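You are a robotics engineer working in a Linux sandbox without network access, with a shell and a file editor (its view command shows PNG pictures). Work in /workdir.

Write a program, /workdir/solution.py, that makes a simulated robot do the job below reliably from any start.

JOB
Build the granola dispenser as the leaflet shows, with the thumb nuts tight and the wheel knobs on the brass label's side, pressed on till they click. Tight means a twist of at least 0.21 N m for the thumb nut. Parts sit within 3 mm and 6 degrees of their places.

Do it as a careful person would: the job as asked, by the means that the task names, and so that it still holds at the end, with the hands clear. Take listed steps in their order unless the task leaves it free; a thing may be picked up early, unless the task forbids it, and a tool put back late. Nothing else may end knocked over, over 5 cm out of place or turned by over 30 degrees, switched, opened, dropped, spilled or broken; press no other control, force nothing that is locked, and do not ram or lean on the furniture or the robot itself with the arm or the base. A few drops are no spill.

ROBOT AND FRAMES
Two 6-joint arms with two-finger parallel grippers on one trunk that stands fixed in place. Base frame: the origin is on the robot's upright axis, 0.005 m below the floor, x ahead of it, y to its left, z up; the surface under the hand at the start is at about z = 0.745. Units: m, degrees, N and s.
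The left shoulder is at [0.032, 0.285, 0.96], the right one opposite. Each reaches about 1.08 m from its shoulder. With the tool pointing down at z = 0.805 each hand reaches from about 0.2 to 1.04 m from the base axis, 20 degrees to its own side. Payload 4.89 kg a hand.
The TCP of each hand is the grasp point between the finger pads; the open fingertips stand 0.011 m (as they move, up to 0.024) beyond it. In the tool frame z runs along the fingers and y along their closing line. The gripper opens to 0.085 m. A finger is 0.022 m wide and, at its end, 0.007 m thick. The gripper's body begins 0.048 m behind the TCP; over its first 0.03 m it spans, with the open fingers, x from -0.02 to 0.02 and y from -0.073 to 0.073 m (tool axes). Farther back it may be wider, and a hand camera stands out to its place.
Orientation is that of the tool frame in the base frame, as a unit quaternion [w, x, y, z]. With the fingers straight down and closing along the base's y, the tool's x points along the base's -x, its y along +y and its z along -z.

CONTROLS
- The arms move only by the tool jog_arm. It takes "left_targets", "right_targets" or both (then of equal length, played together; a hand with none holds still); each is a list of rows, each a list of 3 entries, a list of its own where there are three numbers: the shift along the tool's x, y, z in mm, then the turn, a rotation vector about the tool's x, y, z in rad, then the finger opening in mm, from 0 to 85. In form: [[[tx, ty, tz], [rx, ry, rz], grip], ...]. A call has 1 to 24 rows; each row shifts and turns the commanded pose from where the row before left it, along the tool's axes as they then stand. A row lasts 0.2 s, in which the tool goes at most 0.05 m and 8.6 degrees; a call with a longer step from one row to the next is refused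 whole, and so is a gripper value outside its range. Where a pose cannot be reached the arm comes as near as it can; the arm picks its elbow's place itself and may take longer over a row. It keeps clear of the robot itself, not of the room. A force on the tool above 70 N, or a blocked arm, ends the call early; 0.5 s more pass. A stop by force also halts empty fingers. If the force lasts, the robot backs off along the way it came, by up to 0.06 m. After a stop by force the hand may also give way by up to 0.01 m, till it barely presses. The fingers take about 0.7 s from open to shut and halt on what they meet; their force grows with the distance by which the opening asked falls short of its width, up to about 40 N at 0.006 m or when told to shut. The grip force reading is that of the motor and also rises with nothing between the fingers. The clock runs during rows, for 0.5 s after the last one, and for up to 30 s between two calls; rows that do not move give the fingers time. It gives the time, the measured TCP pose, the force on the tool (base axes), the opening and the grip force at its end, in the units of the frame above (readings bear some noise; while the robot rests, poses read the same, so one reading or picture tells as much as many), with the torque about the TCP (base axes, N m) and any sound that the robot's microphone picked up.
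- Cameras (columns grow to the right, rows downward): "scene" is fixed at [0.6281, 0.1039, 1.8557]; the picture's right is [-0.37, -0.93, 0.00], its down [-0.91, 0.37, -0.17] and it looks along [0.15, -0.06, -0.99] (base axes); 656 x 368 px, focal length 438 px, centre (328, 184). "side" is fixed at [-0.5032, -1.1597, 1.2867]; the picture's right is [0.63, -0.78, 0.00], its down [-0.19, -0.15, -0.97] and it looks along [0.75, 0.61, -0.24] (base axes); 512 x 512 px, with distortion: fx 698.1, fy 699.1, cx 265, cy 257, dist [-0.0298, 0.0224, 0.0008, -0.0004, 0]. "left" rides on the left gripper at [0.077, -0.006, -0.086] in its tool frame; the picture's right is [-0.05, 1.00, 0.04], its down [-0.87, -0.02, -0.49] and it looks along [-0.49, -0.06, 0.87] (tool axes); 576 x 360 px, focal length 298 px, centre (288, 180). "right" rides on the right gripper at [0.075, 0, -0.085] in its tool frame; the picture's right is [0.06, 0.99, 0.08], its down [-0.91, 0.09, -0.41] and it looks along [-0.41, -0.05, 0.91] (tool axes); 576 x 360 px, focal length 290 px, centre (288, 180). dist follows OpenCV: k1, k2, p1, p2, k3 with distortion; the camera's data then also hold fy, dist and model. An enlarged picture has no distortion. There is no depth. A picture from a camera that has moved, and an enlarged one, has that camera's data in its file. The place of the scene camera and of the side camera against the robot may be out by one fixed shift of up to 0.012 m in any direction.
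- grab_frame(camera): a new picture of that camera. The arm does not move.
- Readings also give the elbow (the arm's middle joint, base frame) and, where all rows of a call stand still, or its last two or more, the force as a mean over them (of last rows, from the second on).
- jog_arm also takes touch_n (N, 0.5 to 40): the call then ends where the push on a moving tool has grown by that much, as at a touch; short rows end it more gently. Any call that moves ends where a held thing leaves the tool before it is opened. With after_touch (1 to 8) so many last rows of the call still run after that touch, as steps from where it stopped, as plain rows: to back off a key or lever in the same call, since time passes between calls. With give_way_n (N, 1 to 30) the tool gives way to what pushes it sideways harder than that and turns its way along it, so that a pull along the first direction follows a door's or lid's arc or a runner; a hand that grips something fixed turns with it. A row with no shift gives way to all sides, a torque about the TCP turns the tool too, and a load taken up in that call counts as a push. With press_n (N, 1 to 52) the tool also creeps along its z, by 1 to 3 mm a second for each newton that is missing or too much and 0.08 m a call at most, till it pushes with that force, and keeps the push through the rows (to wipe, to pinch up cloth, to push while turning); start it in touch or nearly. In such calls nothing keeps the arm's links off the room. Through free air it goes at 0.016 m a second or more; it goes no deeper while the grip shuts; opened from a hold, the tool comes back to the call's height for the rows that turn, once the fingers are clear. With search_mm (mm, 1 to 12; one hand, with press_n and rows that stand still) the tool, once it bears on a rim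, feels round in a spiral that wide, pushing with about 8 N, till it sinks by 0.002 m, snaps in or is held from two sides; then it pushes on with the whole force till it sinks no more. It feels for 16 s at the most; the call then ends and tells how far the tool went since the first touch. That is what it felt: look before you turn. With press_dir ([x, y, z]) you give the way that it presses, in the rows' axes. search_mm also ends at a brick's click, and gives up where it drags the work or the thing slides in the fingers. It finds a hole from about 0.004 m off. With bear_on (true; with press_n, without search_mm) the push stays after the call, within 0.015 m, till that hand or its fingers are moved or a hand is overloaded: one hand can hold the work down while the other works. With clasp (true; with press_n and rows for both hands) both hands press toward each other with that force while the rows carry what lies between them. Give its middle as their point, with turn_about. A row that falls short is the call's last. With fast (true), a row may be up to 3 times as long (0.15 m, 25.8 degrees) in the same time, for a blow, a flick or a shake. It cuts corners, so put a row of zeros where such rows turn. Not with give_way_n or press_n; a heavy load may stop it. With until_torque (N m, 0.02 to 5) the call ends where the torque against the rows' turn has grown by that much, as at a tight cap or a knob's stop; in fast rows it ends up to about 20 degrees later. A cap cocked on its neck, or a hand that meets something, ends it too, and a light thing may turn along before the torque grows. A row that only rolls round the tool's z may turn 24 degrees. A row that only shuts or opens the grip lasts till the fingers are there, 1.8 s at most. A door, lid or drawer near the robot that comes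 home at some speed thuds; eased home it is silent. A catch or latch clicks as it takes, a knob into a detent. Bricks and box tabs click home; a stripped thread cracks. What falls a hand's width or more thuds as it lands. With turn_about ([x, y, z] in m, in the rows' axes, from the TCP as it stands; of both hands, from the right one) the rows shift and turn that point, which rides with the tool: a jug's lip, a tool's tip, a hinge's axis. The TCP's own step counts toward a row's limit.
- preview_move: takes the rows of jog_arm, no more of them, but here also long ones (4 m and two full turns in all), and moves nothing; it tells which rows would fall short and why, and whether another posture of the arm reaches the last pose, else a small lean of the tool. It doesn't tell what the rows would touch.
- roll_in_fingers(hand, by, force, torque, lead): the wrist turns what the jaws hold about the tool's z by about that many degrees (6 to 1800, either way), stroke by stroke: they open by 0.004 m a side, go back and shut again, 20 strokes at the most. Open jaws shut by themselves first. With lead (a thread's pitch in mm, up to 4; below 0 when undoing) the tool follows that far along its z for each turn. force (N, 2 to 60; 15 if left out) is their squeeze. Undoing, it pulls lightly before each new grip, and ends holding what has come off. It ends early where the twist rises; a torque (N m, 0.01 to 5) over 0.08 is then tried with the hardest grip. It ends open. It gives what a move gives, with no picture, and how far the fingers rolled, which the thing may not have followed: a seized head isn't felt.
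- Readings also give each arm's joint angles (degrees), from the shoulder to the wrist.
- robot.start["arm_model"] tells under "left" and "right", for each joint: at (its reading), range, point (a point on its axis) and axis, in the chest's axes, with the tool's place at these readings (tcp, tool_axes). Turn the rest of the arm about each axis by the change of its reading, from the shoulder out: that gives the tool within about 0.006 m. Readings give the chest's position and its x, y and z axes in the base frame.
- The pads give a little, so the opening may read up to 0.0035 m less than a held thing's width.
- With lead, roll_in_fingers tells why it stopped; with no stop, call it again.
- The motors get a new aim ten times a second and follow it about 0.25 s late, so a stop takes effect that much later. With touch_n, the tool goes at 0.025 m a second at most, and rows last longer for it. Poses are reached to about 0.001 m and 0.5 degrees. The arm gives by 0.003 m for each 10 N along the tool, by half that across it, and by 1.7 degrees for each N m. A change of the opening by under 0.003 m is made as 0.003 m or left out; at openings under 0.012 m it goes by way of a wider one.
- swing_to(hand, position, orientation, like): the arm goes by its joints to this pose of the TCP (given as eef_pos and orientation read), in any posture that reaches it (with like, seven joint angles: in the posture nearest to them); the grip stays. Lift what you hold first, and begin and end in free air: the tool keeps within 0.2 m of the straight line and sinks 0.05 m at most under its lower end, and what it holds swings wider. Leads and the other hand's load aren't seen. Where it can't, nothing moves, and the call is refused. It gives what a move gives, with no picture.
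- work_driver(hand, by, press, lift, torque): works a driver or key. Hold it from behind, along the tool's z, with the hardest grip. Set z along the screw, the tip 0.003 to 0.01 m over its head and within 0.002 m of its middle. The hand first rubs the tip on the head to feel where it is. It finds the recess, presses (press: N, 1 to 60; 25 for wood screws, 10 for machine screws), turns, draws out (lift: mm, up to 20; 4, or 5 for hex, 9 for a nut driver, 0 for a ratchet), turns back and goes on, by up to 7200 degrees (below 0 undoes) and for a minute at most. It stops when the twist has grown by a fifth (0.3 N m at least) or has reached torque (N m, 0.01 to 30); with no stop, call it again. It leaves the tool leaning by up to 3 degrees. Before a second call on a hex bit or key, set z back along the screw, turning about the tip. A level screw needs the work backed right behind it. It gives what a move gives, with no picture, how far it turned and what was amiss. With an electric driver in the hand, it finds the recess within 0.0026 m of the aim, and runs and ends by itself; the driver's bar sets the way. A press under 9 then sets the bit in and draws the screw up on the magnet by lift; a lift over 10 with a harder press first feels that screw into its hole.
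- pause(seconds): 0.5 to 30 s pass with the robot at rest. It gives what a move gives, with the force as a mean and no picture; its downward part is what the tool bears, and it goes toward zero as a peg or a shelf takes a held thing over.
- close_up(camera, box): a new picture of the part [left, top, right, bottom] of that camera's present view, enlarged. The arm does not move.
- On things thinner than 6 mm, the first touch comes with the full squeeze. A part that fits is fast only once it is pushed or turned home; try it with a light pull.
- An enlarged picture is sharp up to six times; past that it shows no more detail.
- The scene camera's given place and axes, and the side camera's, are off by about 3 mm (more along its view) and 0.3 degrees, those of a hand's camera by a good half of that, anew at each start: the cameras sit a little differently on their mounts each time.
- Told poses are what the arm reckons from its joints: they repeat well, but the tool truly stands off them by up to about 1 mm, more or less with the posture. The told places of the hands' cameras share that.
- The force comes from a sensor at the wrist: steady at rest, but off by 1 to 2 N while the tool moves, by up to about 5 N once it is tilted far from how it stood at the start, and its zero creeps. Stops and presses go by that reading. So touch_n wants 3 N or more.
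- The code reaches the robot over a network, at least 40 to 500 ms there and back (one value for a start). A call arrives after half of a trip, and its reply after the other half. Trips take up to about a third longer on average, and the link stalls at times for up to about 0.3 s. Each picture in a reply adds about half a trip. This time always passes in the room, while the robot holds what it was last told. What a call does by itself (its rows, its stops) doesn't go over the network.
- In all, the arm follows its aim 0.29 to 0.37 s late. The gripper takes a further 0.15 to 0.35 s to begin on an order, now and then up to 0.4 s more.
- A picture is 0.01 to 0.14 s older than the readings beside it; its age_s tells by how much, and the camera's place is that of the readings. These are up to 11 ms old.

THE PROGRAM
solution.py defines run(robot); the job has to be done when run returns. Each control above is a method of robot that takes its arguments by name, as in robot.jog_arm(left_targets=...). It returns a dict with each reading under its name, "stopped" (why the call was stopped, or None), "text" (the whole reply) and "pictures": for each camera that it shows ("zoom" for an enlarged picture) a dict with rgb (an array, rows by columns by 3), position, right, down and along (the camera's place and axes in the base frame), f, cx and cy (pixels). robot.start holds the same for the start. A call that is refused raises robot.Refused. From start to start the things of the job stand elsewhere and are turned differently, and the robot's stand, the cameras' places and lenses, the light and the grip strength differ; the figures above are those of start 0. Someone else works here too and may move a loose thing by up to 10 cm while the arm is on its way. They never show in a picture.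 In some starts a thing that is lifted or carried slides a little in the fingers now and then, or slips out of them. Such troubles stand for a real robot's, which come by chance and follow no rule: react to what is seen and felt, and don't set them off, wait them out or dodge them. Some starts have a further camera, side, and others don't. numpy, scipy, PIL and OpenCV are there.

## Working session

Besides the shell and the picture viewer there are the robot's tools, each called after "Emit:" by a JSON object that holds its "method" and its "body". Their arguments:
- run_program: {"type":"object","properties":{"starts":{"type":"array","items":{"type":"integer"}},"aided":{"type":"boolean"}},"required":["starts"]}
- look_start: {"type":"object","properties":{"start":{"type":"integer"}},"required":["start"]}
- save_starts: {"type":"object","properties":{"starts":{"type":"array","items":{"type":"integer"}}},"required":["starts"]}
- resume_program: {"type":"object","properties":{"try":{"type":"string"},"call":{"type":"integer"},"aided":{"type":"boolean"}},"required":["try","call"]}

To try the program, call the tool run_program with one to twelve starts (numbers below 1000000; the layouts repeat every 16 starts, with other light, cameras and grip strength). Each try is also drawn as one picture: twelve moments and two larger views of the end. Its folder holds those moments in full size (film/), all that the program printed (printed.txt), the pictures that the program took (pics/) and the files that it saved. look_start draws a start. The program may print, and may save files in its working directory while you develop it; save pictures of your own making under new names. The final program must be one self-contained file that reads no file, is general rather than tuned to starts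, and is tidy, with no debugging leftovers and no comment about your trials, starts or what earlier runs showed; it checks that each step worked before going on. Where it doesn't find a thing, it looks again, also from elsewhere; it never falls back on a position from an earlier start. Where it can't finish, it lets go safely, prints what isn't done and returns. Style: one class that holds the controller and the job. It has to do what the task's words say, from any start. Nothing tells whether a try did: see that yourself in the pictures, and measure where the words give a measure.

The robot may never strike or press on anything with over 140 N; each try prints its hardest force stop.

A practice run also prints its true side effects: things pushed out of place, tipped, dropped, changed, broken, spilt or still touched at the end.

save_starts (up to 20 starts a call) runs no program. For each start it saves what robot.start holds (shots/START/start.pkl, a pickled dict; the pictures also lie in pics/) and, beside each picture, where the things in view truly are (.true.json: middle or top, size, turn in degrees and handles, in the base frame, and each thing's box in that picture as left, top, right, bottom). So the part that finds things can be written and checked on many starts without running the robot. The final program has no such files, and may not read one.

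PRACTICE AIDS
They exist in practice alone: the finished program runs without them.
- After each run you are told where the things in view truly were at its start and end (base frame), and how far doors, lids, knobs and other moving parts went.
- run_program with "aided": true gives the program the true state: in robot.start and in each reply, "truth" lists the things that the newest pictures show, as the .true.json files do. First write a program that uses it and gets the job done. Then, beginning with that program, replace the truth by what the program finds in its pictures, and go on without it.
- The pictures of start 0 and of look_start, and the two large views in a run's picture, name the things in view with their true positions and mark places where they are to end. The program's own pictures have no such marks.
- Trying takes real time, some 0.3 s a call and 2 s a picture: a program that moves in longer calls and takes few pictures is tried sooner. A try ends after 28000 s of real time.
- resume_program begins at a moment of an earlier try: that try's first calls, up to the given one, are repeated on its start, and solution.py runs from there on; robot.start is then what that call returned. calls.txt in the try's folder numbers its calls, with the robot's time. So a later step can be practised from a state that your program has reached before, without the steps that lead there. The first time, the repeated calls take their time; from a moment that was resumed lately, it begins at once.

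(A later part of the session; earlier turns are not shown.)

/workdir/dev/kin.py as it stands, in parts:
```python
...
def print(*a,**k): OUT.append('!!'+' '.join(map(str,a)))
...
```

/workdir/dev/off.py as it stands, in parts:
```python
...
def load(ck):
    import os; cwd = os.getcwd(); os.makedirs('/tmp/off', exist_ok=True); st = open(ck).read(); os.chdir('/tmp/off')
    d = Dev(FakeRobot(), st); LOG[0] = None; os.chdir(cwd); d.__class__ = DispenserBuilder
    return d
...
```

Emit:
{"method": "run_program", "body": {"starts": [103,104,105,106,107,108,109,110,111,112,113,114]}}

```text
start 103: the program ran to its end; ended at 1241 s after 418 calls; force stops 0; side effects: none; picture: runs/037_start103/film.png
truly, at the start (base frame, m): granola dispenser base middle [0.817, 0.15, 0.799], turned -79.0 degrees; bridge plate middle [0.654, 0.105, 0.752], turned -69.0 degrees; crumb dish middle [0.616, 0.385, 0.755], turned -31.0 degrees; granola chute middle [0.782, 0.493, 0.784], turned -138.0 degrees; portion wheel middle [0.722, 0.386, 0.766], turned -79.0 degrees; granola hopper middle [0.905, 0.315, 0.804], turned -46.0 degrees; hopper lid middle [0.733, 0.611, 0.76], turned -89.0 degrees; crumb dish middle [0.915, -0.096, 0.755], turned 155.0 degrees; granola chute middle [0.998, -0.163, 0.784], turned 51.0 degrees; portion wheel middle [0.88, -0.242, 0.766], turned -110.0 degrees; granola hopper middle [1.055, 0.011, 0.804], turned -159.0 degrees; hopper lid middle [1.013, 0.197, 0.76], turned -24.0 degrees; thumb nut middle [0.803, 0.383, 0.755], turned 105.0 degrees; wheel knob middle [0.817, -0.26, 0.759], turned 179.0 degrees; thumb nut middle [0.587, 0.46, 0.755], turned -120.0 degrees; wheel knob middle [0.797, -0.084, 0.759], turned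 73.0 degrees
truly, at the end (base frame, m): granola dispenser base middle [0.817, 0.15, 0.799], turned -79.0 degrees; bridge plate middle [0.818, 0.151, 0.833], turned -79.0 degrees; crumb dish middle [0.827, 0.103, 0.77], turned -79.0 degrees; granola chute middle [0.828, 0.104, 0.853], turned -79.0 degrees; portion wheel middle [0.802, 0.198, 0.862], turned -79.0 degrees; granola hopper middle [0.829, 0.103, 0.934], turned -79.0 degrees; hopper lid middle [0.828, 0.103, 0.997], turned -79.0 degrees; crumb dish middle [0.809, 0.199, 0.77], turned 101.0 degrees; granola chute middle [0.809, 0.199, 0.853], turned 101.0 degrees; portion wheel middle [0.821, 0.103, 0.862], turned -79.0 degrees; granola hopper middle [0.81, 0.199, 0.934], turned 101.0 degrees; hopper lid middle [0.809, 0.199, 0.997], turned -79.0 degrees; thumb nut middle [0.795, 0.269, 0.845], turned 87.0 degrees; wheel knob middle [0.77, 0.191, 0.862], turned 101.0 degrees; thumb nut middle [0.841, 0.032, 0.845], turned -154.0 degrees; wheel knob middle [0.788, 0.096, 0.862], turned -79.0 degrees
The dispenser is built.

start 104: the program ran to its end; ended at 1284 s after 445 calls; force stops 0; side effects: none; picture: runs/037_start104/film.png
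truly, at the start (base frame, m): granola dispenser base middle [0.834, 0.053, 0.796], turned -72.0 degrees; bridge plate middle [0.651, -0.156, 0.75], turned 71.0 degrees; crumb dish middle [0.69, 0.339, 0.753], turned 80.0 degrees; granola chute middle [0.955, 0.206, 0.781], turned -135.0 degrees; portion wheel middle [0.825, 0.339, 0.763], turned -106.0 degrees; granola hopper middle [0.786, 0.23, 0.801], turned -159.0 degrees; hopper lid middle [0.772, -0.3, 0.758], turned 4.0 degrees; crumb dish middle [0.634, -0.379, 0.753], turned 48.0 degrees; granola chute middle [0.865, -0.278, 0.781], turned -83.0 degrees; portion wheel middle [0.639, 0.097, 0.763], turned -77.0 degrees; granola hopper middle [0.967, -0.109, 0.801], turned 1.0 degrees; hopper lid middle [0.771, -0.175, 0.758], turned -118.0 degrees; thumb nut middle [0.914, 0.343, 0.752], turned -37.0 degrees; wheel knob middle [0.924, -0.42, 0.757], turned -121.0 degrees; thumb nut middle [0.679, 0.255, 0.752], turned 18.0 degrees; wheel knob middle [0.975, -0.29, 0.757], turned -143.0 degrees
truly, at the end (base frame, m): granola dispenser base middle [0.778, 0.038, 0.796], turned -72.0 degrees; bridge plate middle [0.778, 0.039, 0.829], turned 108.0 degrees; crumb dish middle [0.793, -0.007, 0.768], turned -72.0 degrees; granola chute middle [0.793, -0.006, 0.848], turned -72.0 degrees; portion wheel middle [0.787, -0.008, 0.857], turned -72.0 degrees; granola hopper middle [0.765, 0.084, 0.928], turned 108.0 degrees; hopper lid middle [0.764, 0.083, 0.989], turned 108.0 degrees; crumb dish middle [0.764, 0.084, 0.768], turned -72.0 degrees; granola chute middle [0.764, 0.084, 0.848], turned -72.0 degrees; portion wheel middle [0.757, 0.082, 0.857], turned -72.0 degrees; granola hopper middle [0.794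, -0.007, 0.928], turned 108.0 degrees; hopper lid middle [0.793, -0.006, 0.989], turned -72.0 degrees; thumb nut middle [0.816, -0.074, 0.84], turned -64.0 degrees; wheel knob middle [0.756, -0.018, 0.857], turned -72.0 degrees; thumb nut middle [0.742, 0.15, 0.84], turned -26.0 degrees; wheel knob middle [0.726, 0.072, 0.857], turned -72.0 degrees
The dispenser is built.

start 105: the program ran to its end; ended at 1415 s after 516 calls; force stops 0; side effects: none; picture: runs/037_start105/film.png
truly, at the start (base frame, m): granola dispenser base middle [0.956, 0.328, 0.783], turned -168.0 degrees; bridge plate middle [0.68, 0.185, 0.735], turned -78.0 degrees; crumb dish middle [0.827, 0.765, 0.738], turned -143.0 degrees; granola chute middle [0.923, 0.641, 0.768], turned -57.0 degrees; portion wheel middle [1.007, 0.074, 0.749], turned -83.0 degrees; granola hopper middle [0.939, 0.531, 0.788], turned -57.0 degrees; hopper lid middle [0.881, 0.01, 0.743], turned -135.0 degrees; crumb dish middle [0.964, -0.183, 0.738], turned -174.0 degrees; granola chute middle [0.75, -0.165, 0.768], turned 64.0 degrees; portion wheel middle [0.662, 0.51, 0.749], turned 107.0 degrees; granola hopper middle [0.838, 0.137, 0.788], turned 89.0 degrees; hopper lid middle [0.813, 0.584, 0.743], turned 154.0 degrees; thumb nut middle [0.775, 0.435, 0.738], turned 6.0 degrees; wheel knob middle [0.84, 0.462, 0.742], turned -28.0 degrees; thumb nut middle [0.83, -0.232, 0.738], turned 145.0 degrees; wheel knob middle [0.794, -0.064, 0.742], turned -147.0 degrees
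truly, at the end (base frame, m): granola dispenser base middle [0.811, 0.343, 0.783], turned -168.0 degrees; bridge plate middle [0.81, 0.343, 0.818], turned 12.0 degrees; crumb dish middle [0.861, 0.353, 0.754], turned -168.0 degrees; granola chute middle [0.762, 0.332, 0.839], turned 12.0 degrees; portion wheel middle [0.76, 0.34, 0.848], turned -168.0 degrees; granola hopper middle [0.762, 0.332, 0.923], turned 12.0 degrees; hopper lid middle [0.86, 0.353, 0.987], turned -167.0 degrees; crumb dish middle [0.762, 0.331, 0.754], turned -167.0 degrees; granola chute middle [0.86, 0.354, 0.839], turned 12.0 degrees; portion wheel middle [0.858, 0.361, 0.848], turned -167.0 degrees; granola hopper middle [0.86, 0.353, 0.923], turned -167.0 degrees; hopper lid middle [0.762, 0.332, 0.987], turned 12.0 degrees; thumb nut middle [0.933, 0.369, 0.83], turned 113.0 degrees; wheel knob middle [0.753, 0.373, 0.848], turned 12.0 degrees; thumb nut middle [0.69, 0.315, 0.83], turned -131.0 degrees; wheel knob middle [0.85, 0.394, 0.848], turned 13.0 degrees
Trying again: the nut slipped out of the fingers.
Trying again: the nut slipped out of the fingers.
The dispenser is built.

start 106: the program ran to its end; ended at 1225 s after 404 calls; force stops 0; side effects: none; picture: runs/037_start106/film.png
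truly, at the start (base frame, m): granola dispenser base middle [0.825, 0.025, 0.785], turned -100.0 degrees; bridge plate middle [0.661, 0.004, 0.739], turned -75.0 degrees; crumb dish middle [0.68, 0.233, 0.742], turned -85.0 degrees; granola chute middle [0.947, 0.197, 0.77], turned 153.0 degrees; portion wheel middle [0.945, -0.197, 0.752], turned 66.0 degrees; granola hopper middle [0.855, 0.375, 0.79], turned 167.0 degrees; hopper lid middle [0.642, 0.362, 0.747], turned 11.0 degrees; crumb dish middle [0.744, -0.186, 0.742], turned -88.0 degrees; granola chute middle [1.082, -0.308, 0.77], turned 63.0 degrees; portion wheel middle [0.824, -0.324, 0.752], turned -69.0 degrees; granola hopper middle [1.066, -0.146, 0.79], turned 153.0 degrees; hopper lid middle [0.977, 0.0, 0.747], turned -75.0 degrees; thumb nut middle [0.72, 0.467, 0.741], turned 51.0 degrees; wheel knob middle [0.773, 0.325, 0.745], turned 43.0 degrees; thumb nut middle [0.74, -0.35, 0.741], turned 145.0 degrees; wheel knob middle [0.804, -0.389, 0.745], turned -67.0 degrees
truly, at the end (base frame, m): granola dispenser base middle [0.825, 0.025, 0.785], turned -100.0 degrees; bridge plate middle [0.826, 0.025, 0.818], turned -100.0 degrees; crumb dish middle [0.834, 0.073, 0.757], turned -100.0 degrees; granola chute middle [0.835, 0.073, 0.838], turned 80.0 degrees; portion wheel middle [0.811, -0.02, 0.847], turned -100.0 degrees; granola hopper middle [0.818, -0.022, 0.918], turned 80.0 degrees; hopper lid middle [0.835, 0.074, 0.98], turned 80.0 degrees; crumb dish middle [0.817, -0.022, 0.757], turned -100.0 degrees; granola chute middle [0.818, -0.022, 0.838], turned 80.0 degrees; portion wheel middle [0.828, 0.074, 0.847], turned -100.0 degrees; granola hopper middle [0.835, 0.073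, 0.918], turned -100.0 degrees; hopper lid middle [0.818, -0.022, 0.98], turned -100.0 degrees; thumb nut middle [0.846, 0.143, 0.83], turned -154.0 degrees; wheel knob middle [0.778, -0.014, 0.847], turned 80.0 degrees; thumb nut middle [0.804, -0.092, 0.83], turned -23.0 degrees; wheel knob middle [0.796, 0.08, 0.847], turned 80.0 degrees
The dispenser is built.

start 107: the program ran to its end; ended at 1262 s after 457 calls; force stops 0; side effects: none; picture: runs/037_start107/film.png
truly, at the start (base frame, m): granola dispenser base middle [0.818, 0.09, 0.783], turned -92.0 degrees; bridge plate middle [0.649, 0.192, 0.736], turned 109.0 degrees; crumb dish middle [0.663, 0.527, 0.739], turned 79.0 degrees; granola chute middle [0.958, 0.205, 0.768], turned -53.0 degrees; portion wheel middle [0.69, 0.435, 0.749], turned -61.0 degrees; granola hopper middle [0.805, 0.576, 0.789], turned 53.0 degrees; hopper lid middle [0.805, -0.27, 0.744], turned -165.0 degrees; crumb dish middle [0.803, -0.13, 0.739], turned -133.0 degrees; granola chute middle [1.024, 0.025, 0.768], turned 176.0 degrees; portion wheel middle [0.853, 0.377, 0.749], turned 33.0 degrees; granola hopper middle [0.976, -0.274, 0.789], turned -142.0 degrees; hopper lid middle [0.971, 0.12, 0.744], turned -154.0 degrees; thumb nut middle [0.738, 0.275, 0.738], turned -145.0 degrees; wheel knob middle [0.569, 0.445, 0.742], turned 137.0 degrees; thumb nut middle [0.861, -0.32, 0.738], turned 89.0 degrees; wheel knob middle [0.696, -0.269, 0.742], turned -81.0 degrees
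truly, at the end (base frame, m): granola dispenser base middle [0.818, 0.09, 0.783], turned -92.0 degrees; bridge plate middle [0.818, 0.09, 0.819], turned 88.0 degrees; crumb dish middle [0.82, 0.14, 0.754], turned -92.0 degrees; granola chute middle [0.816, 0.04, 0.839], turned -92.0 degrees; portion wheel middle [0.809, 0.041, 0.849], turned -92.0 degrees; granola hopper middle [0.82, 0.14, 0.923], turned -92.0 degrees; hopper lid middle [0.82, 0.14, 0.988], turned -92.0 degrees; crumb dish middle [0.817, 0.039, 0.754], turned 88.0 degrees; granola chute middle [0.82, 0.14, 0.839], turned 88.0 degrees; portion wheel middle [0.812, 0.14, 0.849], turned -91.0 degrees; granola hopper middle [0.817, 0.04, 0.923], turned -91.0 degrees; hopper lid middle [0.816, 0.04, 0.988], turned -91.0 degrees; thumb nut middle [0.822, 0.214, 0.831], turned 160.0 degrees; wheel knob middle [0.778, 0.141, 0.849], turned 88.0 degrees; thumb nut middle [0.814, -0.035, 0.831], turned 83.0 degrees; wheel knob middle [0.775, 0.042, 0.849], turned 88.0 degrees
Trying again: the wheel lies the other way round.
The dispenser is built.

start 108: the program ran to its end; ended at 1253 s after 452 calls; force stops 0; side effects: none; picture: runs/037_start108/film.png
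truly, at the start (base frame, m): granola dispenser base middle [0.816, -0.201, 0.78], turned -8.0 degrees; bridge plate middle [0.624, -0.156, 0.735], turned -92.0 degrees; crumb dish middle [0.685, 0.148, 0.738], turned 17.0 degrees; granola chute middle [0.917, 0.182, 0.766], turned 174.0 degrees; portion wheel middle [0.733, 0.276, 0.748], turned -72.0 degrees; granola hopper middle [0.927, 0.059, 0.785], turned -26.0 degrees; hopper lid middle [1.016, -0.085, 0.743], turned 9.0 degrees; crumb dish middle [0.797, -0.007, 0.738], turned 40.0 degrees; granola chute middle [0.706, -0.574, 0.766], turned 179.0 degrees; portion wheel middle [0.87, -0.452, 0.748], turned -62.0 degrees; granola hopper middle [0.87, -0.579, 0.785], turned -151.0 degrees; hopper lid middle [0.769, -0.383, 0.743], turned -96.0 degrees; thumb nut middle [0.657, -0.401, 0.737], turned -86.0 degrees; wheel knob middle [0.607, -0.633, 0.741], turned 52.0 degrees; thumb nut middle [0.662, 0.034, 0.737], turned -146.0 degrees; wheel knob middle [0.758, 0.362, 0.741], turned 139.0 degrees
truly, at the end (base frame, m): granola dispenser base middle [0.79, -0.2, 0.78], turned -8.0 degrees; bridge plate middle [0.789, -0.201, 0.813], turned 172.0 degrees; crumb dish middle [0.837, -0.207, 0.753], turned -9.0 degrees; granola chute middle [0.742, -0.194, 0.833], turned 171.0 degrees; portion wheel middle [0.741, -0.201, 0.842], turned -9.0 degrees; granola hopper middle [0.743, -0.193, 0.913], turned -9.0 degrees; hopper lid middle [0.743, -0.193, 0.974], turned -9.0 degrees; crumb dish middle [0.742, -0.193, 0.753], turned -8.0 degrees; granola chute middle [0.837, -0.207, 0.833], turned 171.0 degrees; portion wheel middle [0.835, -0.214, 0.842], turned -9.0 degrees; granola hopper middle [0.837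, -0.207, 0.913], turned 171.0 degrees; hopper lid middle [0.837, -0.207, 0.974], turned -9.0 degrees; thumb nut middle [0.673, -0.183, 0.825], turned 60.0 degrees; wheel knob middle [0.83, -0.246, 0.842], turned 171.0 degrees; thumb nut middle [0.907, -0.217, 0.825], turned -45.0 degrees; wheel knob middle [0.736, -0.233, 0.842], turned -9.0 degrees
Trying again: the fingers missed the dish.
The dispenser is built.

start 109: the program ran to its end; ended at 1419 s after 464 calls; force stops 0; side effects: none; picture: runs/037_start109/film.png
truly, at the start (base frame, m): granola dispenser base middle [0.907, 0.144, 0.79], turned 17.0 degrees; bridge plate middle [0.665, 0.142, 0.744], turned -73.0 degrees; crumb dish middle [0.596, 0.449, 0.747], turned -73.0 degrees; granola chute middle [0.874, 0.616, 0.776], turned 160.0 degrees; portion wheel middle [0.786, 0.531, 0.757], turned -109.0 degrees; granola hopper middle [0.861, 0.428, 0.796], turned -85.0 degrees; hopper lid middle [0.768, 0.273, 0.752], turned -162.0 degrees; crumb dish middle [0.736, -0.053, 0.747], turned 161.0 degrees; granola chute middle [1.072, -0.11, 0.776], turned 37.0 degrees; portion wheel middle [1.001, -0.101, 0.757], turned -32.0 degrees; granola hopper middle [0.934, -0.033, 0.796], turned 17.0 degrees; hopper lid middle [0.956, -0.264, 0.752], turned -15.0 degrees; thumb nut middle [0.658, 0.572, 0.746], turned -15.0 degrees; wheel knob middle [0.748, 0.431, 0.751], turned -106.0 degrees; thumb nut middle [0.772, -0.242, 0.746], turned -116.0 degrees; wheel knob middle [0.785, -0.355, 0.751], turned -72.0 degrees
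truly, at the end (base frame, m): granola dispenser base middle [0.777, 0.144, 0.79], turned 7.0 degrees; bridge plate middle [0.776, 0.145, 0.824], turned 7.0 degrees; crumb dish middle [0.728, 0.138, 0.762], turned -173.0 degrees; granola chute middle [0.824, 0.151, 0.844], turned 7.0 degrees; portion wheel middle [0.825, 0.144, 0.854], turned 7.0 degrees; granola hopper middle [0.824, 0.151, 0.925], turned -173.0 degrees; hopper lid middle [0.727, 0.138, 0.988], turned 7.0 degrees; crumb dish middle [0.825, 0.15, 0.762], turned -173.0 degrees; granola chute middle [0.727, 0.138, 0.844], turned 7.0 degrees; portion wheel middle [0.728, 0.131, 0.854], turned 7.0 degrees; granola hopper middle [0.728, 0.139, 0.925], turned 7.0 degrees; hopper lid middle [0.824, 0.151, 0.988], turned 7.0 degrees; thumb nut middle [0.896, 0.16, 0.836], turned 36.0 degrees; wheel knob middle [0.733, 0.098, 0.854], turned -173.0 degrees; thumb nut middle [0.657, 0.129, 0.836], turned 10.0 degrees; wheel knob middle [0.829, 0.111, 0.854], turned -173.0 degrees
Trying again: the fingers missed the chute.
The dispenser is built.

start 110: the program ran to its end; ended at 1410 s after 499 calls; force stops 0; side effects: none; picture: runs/037_start110/film.png
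truly, at the start (base frame, m): granola dispenser base middle [0.908, 0.148, 0.785], turned 168.0 degrees; bridge plate middle [0.662, 0.089, 0.738], turned -85.0 degrees; crumb dish middle [0.806, 0.306, 0.741], turned -81.0 degrees; granola chute middle [0.901, 0.338, 0.77], turned 55.0 degrees; portion wheel middle [0.614, 0.418, 0.751], turned -87.0 degrees; granola hopper middle [0.857, 0.465, 0.791], turned -117.0 degrees; hopper lid middle [0.595, 0.525, 0.746], turned 45.0 degrees; crumb dish middle [0.757, -0.319, 0.741], turned 152.0 degrees; granola chute middle [0.891, -0.336, 0.77], turned 176.0 degrees; portion wheel middle [0.812, -0.146, 0.751], turned -33.0 degrees; granola hopper middle [1.058, -0.173, 0.791], turned 77.0 degrees; hopper lid middle [0.696, -0.139, 0.746], turned 174.0 degrees; thumb nut middle [0.723, -0.239, 0.74], turned -122.0 degrees; wheel knob middle [0.66, 0.287, 0.745], turned -14.0 degrees; thumb nut middle [0.807, 0.572, 0.74], turned -173.0 degrees; wheel knob middle [0.771, -0.061, 0.745], turned -179.0 degrees
truly, at the end (base frame, m): granola dispenser base middle [0.762, 0.164, 0.785], turned 168.0 degrees; bridge plate middle [0.761, 0.163, 0.82], turned -12.0 degrees; crumb dish middle [0.81, 0.153, 0.756], turned 168.0 degrees; granola chute middle [0.712, 0.174, 0.841], turned -13.0 degrees; portion wheel middle [0.811, 0.16, 0.85], turned 168.0 degrees; granola hopper middle [0.809, 0.151, 0.924], turned 168.0 degrees; hopper lid middle [0.711, 0.174, 0.989], turned 168.0 degrees; crumb dish middle [0.712, 0.174, 0.756], turned 167.0 degrees; granola chute middle [0.81, 0.152, 0.841], turned 168.0 degrees; portion wheel middle [0.714, 0.181, 0.85], turned 167.0 degrees; granola hopper middle [0.711, 0.174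, 0.924], turned 168.0 degrees; hopper lid middle [0.809, 0.151, 0.989], turned 168.0 degrees; thumb nut middle [0.641, 0.19, 0.832], turned -136.0 degrees; wheel knob middle [0.721, 0.214, 0.85], turned 167.0 degrees; thumb nut middle [0.882, 0.137, 0.832], turned 116.0 degrees; wheel knob middle [0.818, 0.193, 0.85], turned -11.0 degrees
Trying again: the fingers missed the nut.
The dispenser is built.

start 111: the program ran to its end; ended at 1438 s after 445 calls; force stops 0; side effects: none; picture: runs/037_start111/film.png
truly, at the start (base frame, m): granola dispenser base middle [0.817, -0.075, 0.792], turned -94.0 degrees; bridge plate middle [0.642, -0.092, 0.744], turned -96.0 degrees; crumb dish middle [0.725, 0.233, 0.747], turned 106.0 degrees; granola chute middle [0.784, 0.358, 0.777], turned -100.0 degrees; portion wheel middle [0.873, 0.268, 0.758], turned -131.0 degrees; granola hopper middle [0.953, 0.161, 0.798], turned -16.0 degrees; hopper lid middle [0.834, 0.161, 0.752], turned -117.0 degrees; crumb dish middle [0.713, -0.621, 0.747], turned -164.0 degrees; granola chute middle [1.038, -0.267, 0.777], turned -10.0 degrees; portion wheel middle [0.865, -0.459, 0.758], turned -71.0 degrees; granola hopper middle [0.966, -0.18, 0.798], turned 124.0 degrees; hopper lid middle [0.75, -0.304, 0.752], turned 27.0 degrees; thumb nut middle [0.746, 0.145, 0.746], turned 62.0 degrees; wheel knob middle [0.9, 0.335, 0.751], turned -94.0 degrees; thumb nut middle [0.66, -0.426, 0.746], turned 164.0 degrees; wheel knob middle [0.659, -0.375, 0.751], turned 102.0 degrees
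truly, at the end (base frame, m): granola dispenser base middle [0.806, -0.084, 0.792], turned -94.0 degrees; bridge plate middle [0.805, -0.085, 0.828], turned -94.0 degrees; crumb dish middle [0.81, -0.034, 0.763], turned -95.0 degrees; granola chute middle [0.809, -0.033, 0.849], turned -94.0 degrees; portion wheel middle [0.795, -0.135, 0.858], turned -94.0 degrees; granola hopper middle [0.808, -0.033, 0.934], turned -95.0 degrees; hopper lid middle [0.802, -0.136, 0.999], turned -95.0 degrees; crumb dish middle [0.803, -0.135, 0.763], turned -94.0 degrees; granola chute middle [0.802, -0.135, 0.849], turned 85.0 degrees; portion wheel middle [0.801, -0.033, 0.858], turned -95.0 degrees; granola hopper middle [0.802, -0.136, 0.934], turned -95.0 degrees; hopper lid middle [0.808, -0.033, 0.999], turned 85.0 degrees; thumb nut middle [0.816, 0.041, 0.84], turned -175.0 degrees; wheel knob middle [0.766, -0.03, 0.858], turned 85.0 degrees; thumb nut middle [0.796, -0.21, 0.84], turned -15.0 degrees; wheel knob middle [0.76, -0.132, 0.858], turned 86.0 degrees
The dispenser is built.

start 112: the program ran to its end; ended at 1609 s after 571 calls; force stops 0; side effects: none; picture: runs/037_start112/film.png
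truly, at the start (base frame, m): granola dispenser base middle [0.87, -0.111, 0.795], turned 166.0 degrees; bridge plate middle [0.654, -0.132, 0.75], turned -108.0 degrees; crumb dish middle [0.775, 0.147, 0.753], turned -113.0 degrees; granola chute middle [1.089, 0.275, 0.781], turned 21.0 degrees; portion wheel middle [0.838, 0.241, 0.763], turned -118.0 degrees; granola hopper middle [1.011, 0.121, 0.8], turned 37.0 degrees; hopper lid middle [0.801, -0.488, 0.758], turned -43.0 degrees; crumb dish middle [0.753, -0.276, 0.753], turned -79.0 degrees; granola chute middle [0.573, -0.447, 0.781], turned -141.0 degrees; portion wheel middle [0.871, 0.126, 0.763], turned 168.0 degrees; granola hopper middle [0.671, -0.525, 0.8], turned 70.0 degrees; hopper lid middle [1.001, -0.276, 0.758], turned 178.0 degrees; thumb nut middle [0.912, 0.335, 0.752], turned -67.0 degrees; wheel knob middle [0.775, 0.23, 0.756], turned 77.0 degrees; thumb nut middle [0.571, -0.356, 0.752], turned -83.0 degrees; wheel knob middle [0.9, -0.498, 0.756], turned 172.0 degrees
truly, at the end (base frame, m): granola dispenser base middle [0.767, -0.138, 0.795], turned 175.0 degrees; bridge plate middle [0.767, -0.139, 0.829], turned 175.0 degrees; crumb dish middle [0.815, -0.142, 0.768], turned 176.0 degrees; granola chute middle [0.718, -0.135, 0.848], turned -5.0 degrees; portion wheel middle [0.719, -0.128, 0.858], turned 175.0 degrees; granola hopper middle [0.718, -0.136, 0.928], turned -4.0 degrees; hopper lid middle [0.815, -0.144, 0.99], turned -5.0 degrees; crumb dish middle [0.719, -0.135, 0.768], turned -5.0 degrees; granola chute middle [0.815, -0.143, 0.848], turned -5.0 degrees; portion wheel middle [0.816, -0.136, 0.857], turned 174.0 degrees; granola hopper middle [0.815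, -0.144, 0.928], turned 175.0 degrees; hopper lid middle [0.718, -0.136, 0.99], turned 175.0 degrees; thumb nut middle [0.649, -0.129, 0.84], turned 15.0 degrees; wheel knob middle [0.819, -0.104, 0.857], turned -6.0 degrees; thumb nut middle [0.885, -0.148, 0.84], turned 59.0 degrees; wheel knob middle [0.722, -0.096, 0.857], turned 175.0 degrees
Trying again: the dish slipped out of the fingers.
Trying again: the chute slipped out of the fingers.
Trying again: the fingers missed the knob.
The dispenser is built.

start 113: the program ran to its end; ended at 1713 s after 553 calls; force stops 0; side effects: none; picture: runs/037_start113/film.png
truly, at the start (base frame, m): granola dispenser base middle [0.883, -0.054, 0.793], turned -105.0 degrees; bridge plate middle [0.74, -0.011, 0.746], turned 73.0 degrees; crumb dish middle [0.903, 0.182, 0.749], turned 18.0 degrees; granola chute middle [0.961, 0.373, 0.778], turned 135.0 degrees; portion wheel middle [0.775, 0.384, 0.76], turned -125.0 degrees; granola hopper middle [0.97, 0.277, 0.799], turned 101.0 degrees; hopper lid middle [0.747, 0.476, 0.754], turned -83.0 degrees; crumb dish middle [0.651, -0.442, 0.749], turned -64.0 degrees; granola chute middle [0.904, -0.311, 0.778], turned 43.0 degrees; portion wheel middle [0.741, -0.352, 0.76], turned -100.0 degrees; granola hopper middle [1.063, -0.117, 0.799], turned 60.0 degrees; hopper lid middle [0.797, -0.458, 0.754], turned 103.0 degrees; thumb nut middle [0.935, 0.444, 0.748], turned -5.0 degrees; wheel knob middle [0.743, 0.166, 0.753], turned -108.0 degrees; thumb nut middle [0.801, -0.289, 0.748], turned 1.0 degrees; wheel knob middle [0.698, -0.301, 0.753], turned -33.0 degrees
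truly, at the end (base frame, m): granola dispenser base middle [0.796, -0.085, 0.793], turned -105.0 degrees; bridge plate middle [0.795, -0.085, 0.828], turned 75.0 degrees; crumb dish middle [0.783, -0.133, 0.765], turned -105.0 degrees; granola chute middle [0.782, -0.134, 0.849], turned 75.0 degrees; portion wheel middle [0.799, -0.034, 0.858], turned -106.0 degrees; granola hopper middle [0.808, -0.037, 0.932], turned 75.0 degrees; hopper lid middle [0.783, -0.134, 0.996], turned -105.0 degrees; crumb dish middle [0.81, -0.037, 0.765], turned 75.0 degrees; granola chute middle [0.808, -0.037, 0.849], turned 75.0 degrees; portion wheel middle [0.775, -0.132, 0.858], turned -105.0 degrees; granola hopper middle [0.783, -0.135, 0.932], turned 75.0 degrees; hopper lid middle [0.808, -0.037, 0.996], turned 75.0 degrees; thumb nut middle [0.828, 0.034, 0.84], turned -63.0 degrees; wheel knob middle [0.742, -0.123, 0.858], turned -105.0 degrees; thumb nut middle [0.764, -0.204, 0.84], turned -58.0 degrees; wheel knob middle [0.767, -0.025, 0.858], turned 74.0 degrees
Trying again: the knob slipped out of the fingers.
The dispenser is built.

start 114: the program ran to its end; ended at 1606 s after 618 calls; force stops 0; side effects: none; picture: runs/037_start114/film.png
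truly, at the start (base frame, m): granola dispenser base middle [0.904, 0.167, 0.795], turned 76.0 degrees; bridge plate middle [0.667, 0.039, 0.748], turned -62.0 degrees; crumb dish middle [0.615, 0.279, 0.751], turned 0.0 degrees; granola chute middle [0.849, 0.525, 0.78], turned 74.0 degrees; portion wheel middle [0.725, 0.597, 0.762], turned -152.0 degrees; granola hopper middle [0.586, 0.504, 0.8], turned 112.0 degrees; hopper lid middle [0.993, -0.148, 0.756], turned 4.0 degrees; crumb dish middle [0.807, -0.031, 0.751], turned 106.0 degrees; granola chute middle [0.716, -0.328, 0.78], turned -118.0 degrees; portion wheel middle [0.75, -0.173, 0.762], turned -95.0 degrees; granola hopper middle [0.891, -0.337, 0.8], turned 109.0 degrees; hopper lid middle [0.708, 0.465, 0.756], turned -1.0 degrees; thumb nut middle [0.914, -0.048, 0.751], turned 29.0 degrees; wheel knob middle [0.663, 0.403, 0.755], turned 154.0 degrees; thumb nut middle [0.678, -0.251, 0.751], turned 20.0 degrees; wheel knob middle [0.743, 0.14, 0.755], turned 38.0 degrees
truly, at the end (base frame, m): granola dispenser base middle [0.788, 0.224, 0.795], turned 141.0 degrees; bridge plate middle [0.788, 0.224, 0.829], turned 141.0 degrees; crumb dish middle [0.75, 0.254, 0.767], turned 141.0 degrees; granola chute middle [0.75, 0.255, 0.85], turned 140.0 degrees; portion wheel middle [0.831, 0.198, 0.859], turned 141.0 degrees; granola hopper middle [0.749, 0.255, 0.932], turned -40.0 degrees; hopper lid middle [0.826, 0.192, 0.995], turned 141.0 degrees; crumb dish middle [0.826, 0.192, 0.767], turned -39.0 degrees; granola chute middle [0.826, 0.193, 0.85], turned -39.0 degrees; portion wheel middle [0.755, 0.26, 0.859], turned 140.0 degrees; granola hopper middle [0.826, 0.193, 0.932],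 turned 141.0 degrees; hopper lid middle [0.749, 0.255, 0.995], turned -40.0 degrees; thumb nut middle [0.882, 0.146, 0.841], turned -79.0 degrees; wheel knob middle [0.776, 0.286, 0.859], turned 140.0 degrees; thumb nut middle [0.694, 0.301, 0.841], turned -28.0 degrees; wheel knob middle [0.852, 0.224, 0.859], turned -39.0 degrees
Trying again: the nut slipped out of the fingers.
Trying again: the nut slipped out of the fingers.
Trying again: the nut slipped out of the fingers.
Trying again: the wheel lies the other way round.
The dispenser is built.
```

```bash
cd /workdir && ls dev; ls runs/037_start114 | grep -v '^f_\|^ck_'; grep -l "truly" -r runs/037_start114 2>/dev/null | head; tail -5 runs/037_start114/calls.txt | cut -c1-200; ls runs/037_start114/film
```

```text
br.py
bt.py
c1.py
ctx.sh
dims.py
dims2.py
drop.py
dz.py
ed.py
ex.py
ex2.py
final.sh
fing.py
full.py
g.py
g1.py
g2.py
g3.py
g4.py
g5.py
g6.py
geo.py
gr.py
harness.py
hts.py
ih.py
ins.py
j1.py
k2.py
kall.sh
kin.py
lay.pkl
lg.sh
lib0.py
me.py
mk.sh
mont.py
off.py
ortho.py
p1.py
p2.py
p3.py
p4.py
r.py
reach.py
ri.py
rmap.py
sab.py
sall.sh
shares.py
sizes.py
sm.py
sp.py
sp2.py
src_033
src_034pre
su.py
su2.py
syn.py
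t.py
tr.py
tri.py
calls.txt
film
film.png
log.txt
looks.pkl
pics
printed.txt
solution.py
runs/037_start114/solution.py
614 1596.6 s jog_arm
615 1596.8 s close_up
616 1602.8 s jog_arm
617 1604.7 s jog_arm
618 1606.2 s jog_arm
00_0s.png
01_45s.png
02_94s.png
03_151s.png
04_217s.png
05_313s.png
06_416s.png
07_692s.png
08_970s.png
09_1200s.png
10_1413s.png
11_1606s.png
```

View /workdir/runs/037_start114/film.png

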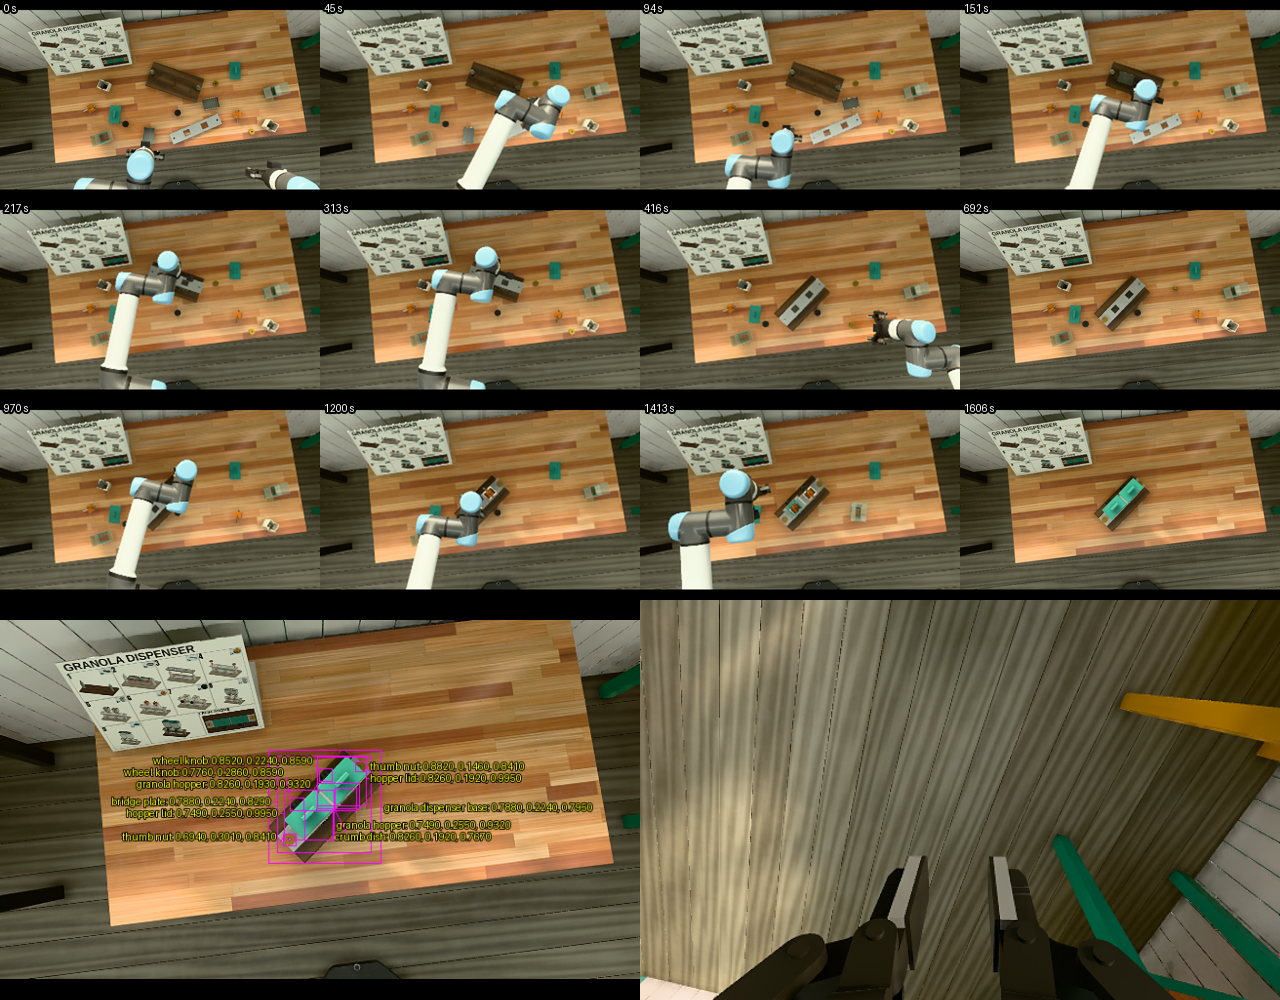

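```bash
cd /workdir && python3 -c "
import json
d=json.load(open('shots/0/pics/000_scene.true.json')) if __import__('os').path.exists('shots/0/pics/000_scene.true.json') else None
print(type(d)); 
L=d if isinstance(d,list) else d.get('things',d)
for t in L:
    if any(k in t['name'] for k in ('wheel','base')): print(t)
" | cut -c1-330; grep -h "# squeeze" runs/037_start*/log.txt | awk '{printf "%.1f/%s ", ($3-$4)*1000, $6}'; echo; grep -h "# result" runs/037_start110/log.txt; grep -h "roll_in" runs/037_start110/log.txt | tail -2 | cut -c1-420
```

```text
<class 'dict'>
{'name': 'granola dispenser base', 'centre': [0.87, -0.111, 0.795], 'size': [0.276, 0.133, 0.101], 'yaw': 166.0, 'tilt': 0, 'foot_top_z': [0.745, 0.846], 'box': [338, 83, 404, 196]}
{'name': 'portion wheel', 'centre': [0.838, 0.241, 0.763], 'size': [0.039, 0.036, 0.065], 'yaw': -118.0, 'tilt': 90, 'foot_top_z': [0.745, 0.781], 'box': [239, 189, 256, 214]}
{'name': 'portion wheel', 'centre': [0.871, 0.126, 0.763], 'size': [0.039, 0.036, 0.065], 'yaw': 168.0, 'tilt': 90, 'foot_top_z': [0.745, 0.781], 'box': [272, 164, 297, 181]}
{'name': 'wheel knob', 'centre': [0.775, 0.23, 0.756], 'size': [0.032, 0.032, 0.023], 'yaw': 77.0, 'tilt': 0, 'foot_top_z': [0.745, 0.768], 'box': [253, 216, 266, 229]}
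{'name': 'wheel knob', 'centre': [0.9, -0.498, 0.756], 'size': [0.032, 0.032, 0.023], 'yaw': 172.0, 'tilt': 0, 'foot_top_z': [0.745, 0.768], 'box': [493, 70, 506, 83]}
-0.6/0 -0.6/0 -0.3/0 -0.9/0 -0.4/0 -0.4/0 -0.2/0 -0.7/0 -0.6/0 -0.1/0 -0.3/0 -0.8/0 -0.6/0 -0.2/0 -0.2/0 0.2/0 -0.3/0 -0.3/0 -0.3/0 -0.3/0 -0.4/0 -0.0/0 -0.2/0 -0.2/0 
   # result [0.5 0.2 -1.0 | 0.00 -0.00 -179.89]
   # result [-0.4 0.2 -0.7 | -0.00 -0.00 179.89]
   # result [-0.0 -0.7 -0.2 | -0.00 0.00 179.99]
   # result [-0.8 -1.5 0.3 | -0.00 -0.00 180.00]
   # result [-0.1 -1.0 -0.1 | -0.00 0.00 -135.00]
   # result [-0.1 -1.5 -0.4 | 0.00 0.00 -179.50]
   # result [0.2 0.2 -0.2 | -0.01 -0.00 179.65]
   # result [-0.9 -0.3 -0.2 | 0.00 0.00 0.01]
   # result [-1.9 -0.1 -0.4 | 0.00 10.00 -0.17]
   # result [0.0 0.0 0.0 | 0.00 0.00 -90.00]
   # result [0.0 0.0 0.0 | 0.00 0.00 90.00]
   # result [0.2 0.1 0.6 | -0.01 -0.00 -179.85]
   # result [0.5 -0.2 -0.1 | -0.00 -0.01 179.97]
   # result [0.1 0.2 -0.2 | -0.00 0.00 179.93]
   # result [0.6 -0.3 -0.0 | 0.00 -0.00 -179.97]
236 roll_in_fingers {'hand': 'right', 'by': 1800, 'lead': 1.25, 'torque': 0.33} 770.9 r [0.6405, 0.1909, 0.8556] F[-0.2, -0.7, 0.4] M[0.1, -0.02, 0.01] w0.0436 g0.1 fingers rolled: 900.0 | strokes: 6
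237 roll_in_fingers {'hand': 'right', 'by': 1800, 'lead': 1.25, 'torque': 0.33} 830.0 r [0.6405, 0.1906, 0.8535] F[0.0, -0.5, 0.8] M[0.07, 0.02, -0.01] w0.0428 g0.0 fingers rolled: 590.0 | strokes: 6 | stopped: the twist at the wrist rose to the torque asked for
```

```bash
cd /workdir && rm -rf dev/src_037 && cp -r src dev/src_037 && grep -n '.\{121,\}' src/*.py | grep -v '  note(' | sed 's/^src\///'
```

```text
05_shapes.py:46:           "dish": (("x", 180), ("y", 90)), "lid": (("x", 180),), "chute": (("x", 90), ("y", 90)), "hopper": (("x", 90), ("y", 90))}
05_shapes.py:61:    "bridge": [grip(58, (0, 0, 8), 6), grip(58, (25, 0, 8), 6, 6), grip(58, (50, 0, 8), 6, 9), grip(67, (0, 0, 8), 6, 10, spin=90)],
05_shapes.py:97:    "dish": ("base", 15.2, 4.3), "bridge": ("base", 83.8, 25), "nut": ("bridge", 93.8, 15), "chute": ("bridge", 71.6, 22),
05_shapes.py:98:    "wheel": ("chute", 119.2, 50), "knob": ("chute", 119.2, 12), "hopper": ("chute", 136, 12), "lid": ("hopper", 247.5, 6.5),
10_motion.py:27:        self.snaps += any(sound in line for line in reply["text"].splitlines() if "heard" in line for sound in ("snap", "click"))
10_motion.py:82:        return joints is not None and self.room(hand, joints, self.span(hand), self.standing(), self.held[hand], alone) > margin
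10_motion.py:178:        """Poses that lead up and across to above a goal: over everything when empty, and no higher than need be with a load."""
10_motion.py:184:        margins = {0.025: 0.0, 0.015: 0.1, 0.008: 1.0, 0.002: 2.0}  # each with the height that is worth gaining to avoid it
10_motion.py:195:        """Takes a hand to a pose in free air: briskly on the way across, and gently where it comes in among the things."""
10_motion.py:198:        close = gap(self.aim[hand], goal)[0] < 0.15 and all(self.free(hand, pose, 0.008) for pose in self.line(self.aim[hand], goal, 0.02))
10_motion.py:200:                or self.slide(hand, goal, 0.02, still=2, touch_n=12)["stopped"] or gap(self.tool(hand), goal)[0] > 6 * MM):
15_look.py:6:        pose[:3, :3] = Rotation.from_matrix(np.array([picture["right"], picture["down"], picture["along"]]).T).as_matrix()
15_look.py:120:        """Finds a standing thing within reach (m) and swing (degrees) of a pose. Gives its pose and the share of its edges seen."""
15_look.py:130:                                       shift(*start[:3, 3]), coarse * np.array([2.0, 1.2, 0.8, 0.5])) for start in starts)
15_look.py:134:            pose, share = best(pose, *(pose @ turn("z", way) @ shift(2.5 * MM) @ turn("z", -way) for way in (0, 90, 180, 270)))
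15_look.py:178:            tries = (self.viewpoint(hand, middle, heading(middle - SHOULDER[hand]) + part * aside, lean + more, distance + back)
15_look.py:180:            pose = next((pose for pose in tries if self.free(hand, pose, 0.03) and self.in_sight(pose @ self.mount[hand], thing, middle[None])), None)
15_look.py:189:        return not any(hides(shape, carry(inv(at), points), carry(inv(at), eye)).any() for shape, at in self.screens(thing))
15_look.py:209:            weights = np.concatenate([self.trace(view, inv(view.pose) @ drawing, *self.outline(view, kind, drawing, screens), 1.5)[2]
15_look.py:221:        fits += [fit(centre @ turn("z", way) @ turn("x", 12) @ turn("z", -way) @ inv(centre) @ pose) for way in range(0, 360, 60)]
20_fit.py:69:                    traced.append((view, points, *self.trace(view, to_camera, points, along, span), np.full(len(points), span)))
20_fit.py:76:                return np.concatenate([((self.pixels(view, carry(inv(view.pose) @ pose, points)) - found) * normal).sum(1)
20_fit.py:83:                step = np.linalg.solve(slopes.T @ (slopes * trust[:, None]) + np.eye(len(x)), -slopes.T @ (trust * miss) - x)
25_survey.py:36:        """The poses in the work area at which the upper edges of a part that rests in some way suit a view best, and how well."""
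25_survey.py:40:        shown &= ~inside(shape, points + 0.3 * MM * (np.array([(1, 1, 3), (1, -1, 3), (-1, 1, 3), (-1, -1, 3)]) @ rest[:3, :3])[:, None]).any(0)
25_survey.py:64:        red, green, blue = np.median(self.sample(view.image, self.pixels(view, carry(inv(view.pose) @ self.sized(pose), points))), 0)
25_survey.py:83:        """A view without what is unchanged since the survey, and without the known things (of flat ones, their edges)."""
25_survey.py:97:        return SimpleNamespace(**vars(view) | dict(image=np.where(blank[..., None], np.float32("nan"), view.image), levels={}))
25_survey.py:104:            if merit > SPOTTED / 2 and all(np.linalg.norm(self.middle(kind, pose) - self.middle(kind, one)) > 0.035 for one in chosen):
25_survey.py:110:        """The likeliest poses in a view for a part that may have fallen over, or onto something near where it was lost."""
25_survey.py:112:        for pose in self.likeliest(view, kind, [one for rest in self.rests(kind) for one in self.candidates(rest_of_view, kind, rest)], 3):
25_survey.py:116:            yield shift(*next((lift for lift, ball in zip(lifts, balls) if self.room_around(ball[None], self.standing()) < 0), [0])) @ pose
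25_survey.py:118:        tops = {round(body[:, 2].max() - self.table, 2) for body in bodies if cdist(body[:, :2], [thing.pose[:2, 3]]).min() < 0.1}
25_survey.py:120:                   for score, pose in self.candidates(view, kind, shift(z=top) @ rest) if abs(self.leeway(thing, pose)) < 0.008
25_survey.py:131:            thing.pose, share = self.locate(view, "leaflet", shift(1.05, 0.25, self.table), 0.55, 35, height=3, coarse=6)
25_survey.py:194:                       for kind in ("leaflet", *COLOURS) for _ in range(1 if kind in ("leaflet", "base", "bridge") else 2)]
25_survey.py:207:        outlines = [carry(self.sized(thing.pose), self.corners[thing.kind]) for thing in self.things if thing.kind != "leaflet"]
25_survey.py:238:            self.move_over(self.detours(min(self.loose(), key=lambda thing: gap(thing.pose, front.pose)[0]), reserved=[front]))
30_plan.py:25:        """What it costs to come in to a pose along the tool's axis, and by way of other poses; infinite where it can't be done."""
30_plan.py:71:        """Free poses on the table to set a thing down at, turned within a period, at the roomiest and nearest places."""
30_plan.py:88:        return self.room_around(np.c_[corners, np.zeros(len(corners))], self.standing(thing) if others is None else others)
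30_plan.py:107:        """Plans that turn a toppled thing about the closing line: upright, or else onto its side, where it can be stood up."""
30_plan.py:111:            slant = shift(*self.middle(thing.kind, spot)) @ turn("z", heading(spot[:3, 2])) @ turn("y", 45) @ DOWN @ shift(z=-0.02)
30_plan.py:112:            return min(10, *(self.effort(hand, slant @ turn("z", flip), 0.05, others) for hand in HANDS for flip in (0, 180)))
30_plan.py:114:        for take, lean in itertools.product(self.cheapest(self.grasps(thing, thing.pose, others), 24), (0, -70, 70, -90, 90)):
30_plan.py:116:            for spot in self.spots(thing, rest, 360)[:36] if angle_between((rest @ take.hold.pose)[:3, 2], -UP) < 61 else ():
30_plan.py:139:            plans = [SimpleNamespace(thing=thing, take=take, leave=leave, cost=take.cost + 2 * leave.cost) for thing in things
30_plan.py:157:        places = np.array([(side * x, y, 0, high) for x, y, high in ((POST, 0, 0), (BAY, -185, 0), (BAY, 0, 30)) for side in (-1, 1)]) * MM
30_plan.py:158:        reaches = cdist(carry(self.sized(pose), places[:, :3])[:, :2], [SHOULDER[hand][:2] for hand in HANDS]).min(1) + places[:, 3]
30_plan.py:162:        """The grasp on the bridge and the shortest slide past other things that bring the dispenser within reach, or nearest to it."""
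30_plan.py:170:            if all(self.inland(carry(self.sized(pose), self.corners["base"])).min() > -0.02 and self.leeway(base, pose, others) > 0.01
40_job.py:41:        pose, share = best_of(self.locate(view, thing.kind, expected @ turn("z", flip), reach, swing, self.screens(thing))
40_job.py:150:        stops = [corner @ nudge([aside * outward * MM, aside * outward * MM, height * MM, -dip / width, dip / length, 0]) @ rest
40_job.py:151:                 for aside, height, dip in ((1.6, 3, 4.5), (1.6, -2.8, 4.5), (-1.6, -2.8, 4.5), (-1.6, -3.5, 0), (0, -4, 0))]
40_job.py:211:        """Starts the held nut on its stud and turns it till it is tight. Tells whether it is; one that jams is taken off."""
40_job.py:252:            if {"bridge": self.work_down, "nut": self.screw_on, "knob": self.slip_on}.get(thing.kind, self.insert)(hand, seat):
40_job.py:283:            if not self.reachable(thing, others + coming) and (self.reachable(thing, others) or not self.reachable(thing, fixed + coming)):
40_job.py:305:        barring = (thing for thing in self.loose() if thing.kind in GRIPS and self.leeway(thing, thing.pose, way) < 0.012)
40_job.py:318:            self.jog(hand, self.line(self.aim[hand], shift(z=before[2, 3] - goal[2, 3]) @ goal, 0.005, 2), still=1, touch_n=25)
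40_job.py:340:                           key=lambda one: self.parked(one[0]) + self.effort(one[0], astride(one[1]), WIDE_OPEN, things))
40_job.py:381:        """Does a step. After a mishap it empties the hands, looks for what is lost and begins anew, unless the same keeps happening."""
40_job.py:405:        """The leaflet's steps in their order, each with its name, method and arguments. The farther side comes first."""
40_job.py:411:        return [*pair("dish"), ("making ready for the bridge", self.fetch_from_behind, "bridge"), ("bridge", self.add, "bridge", 0),
```

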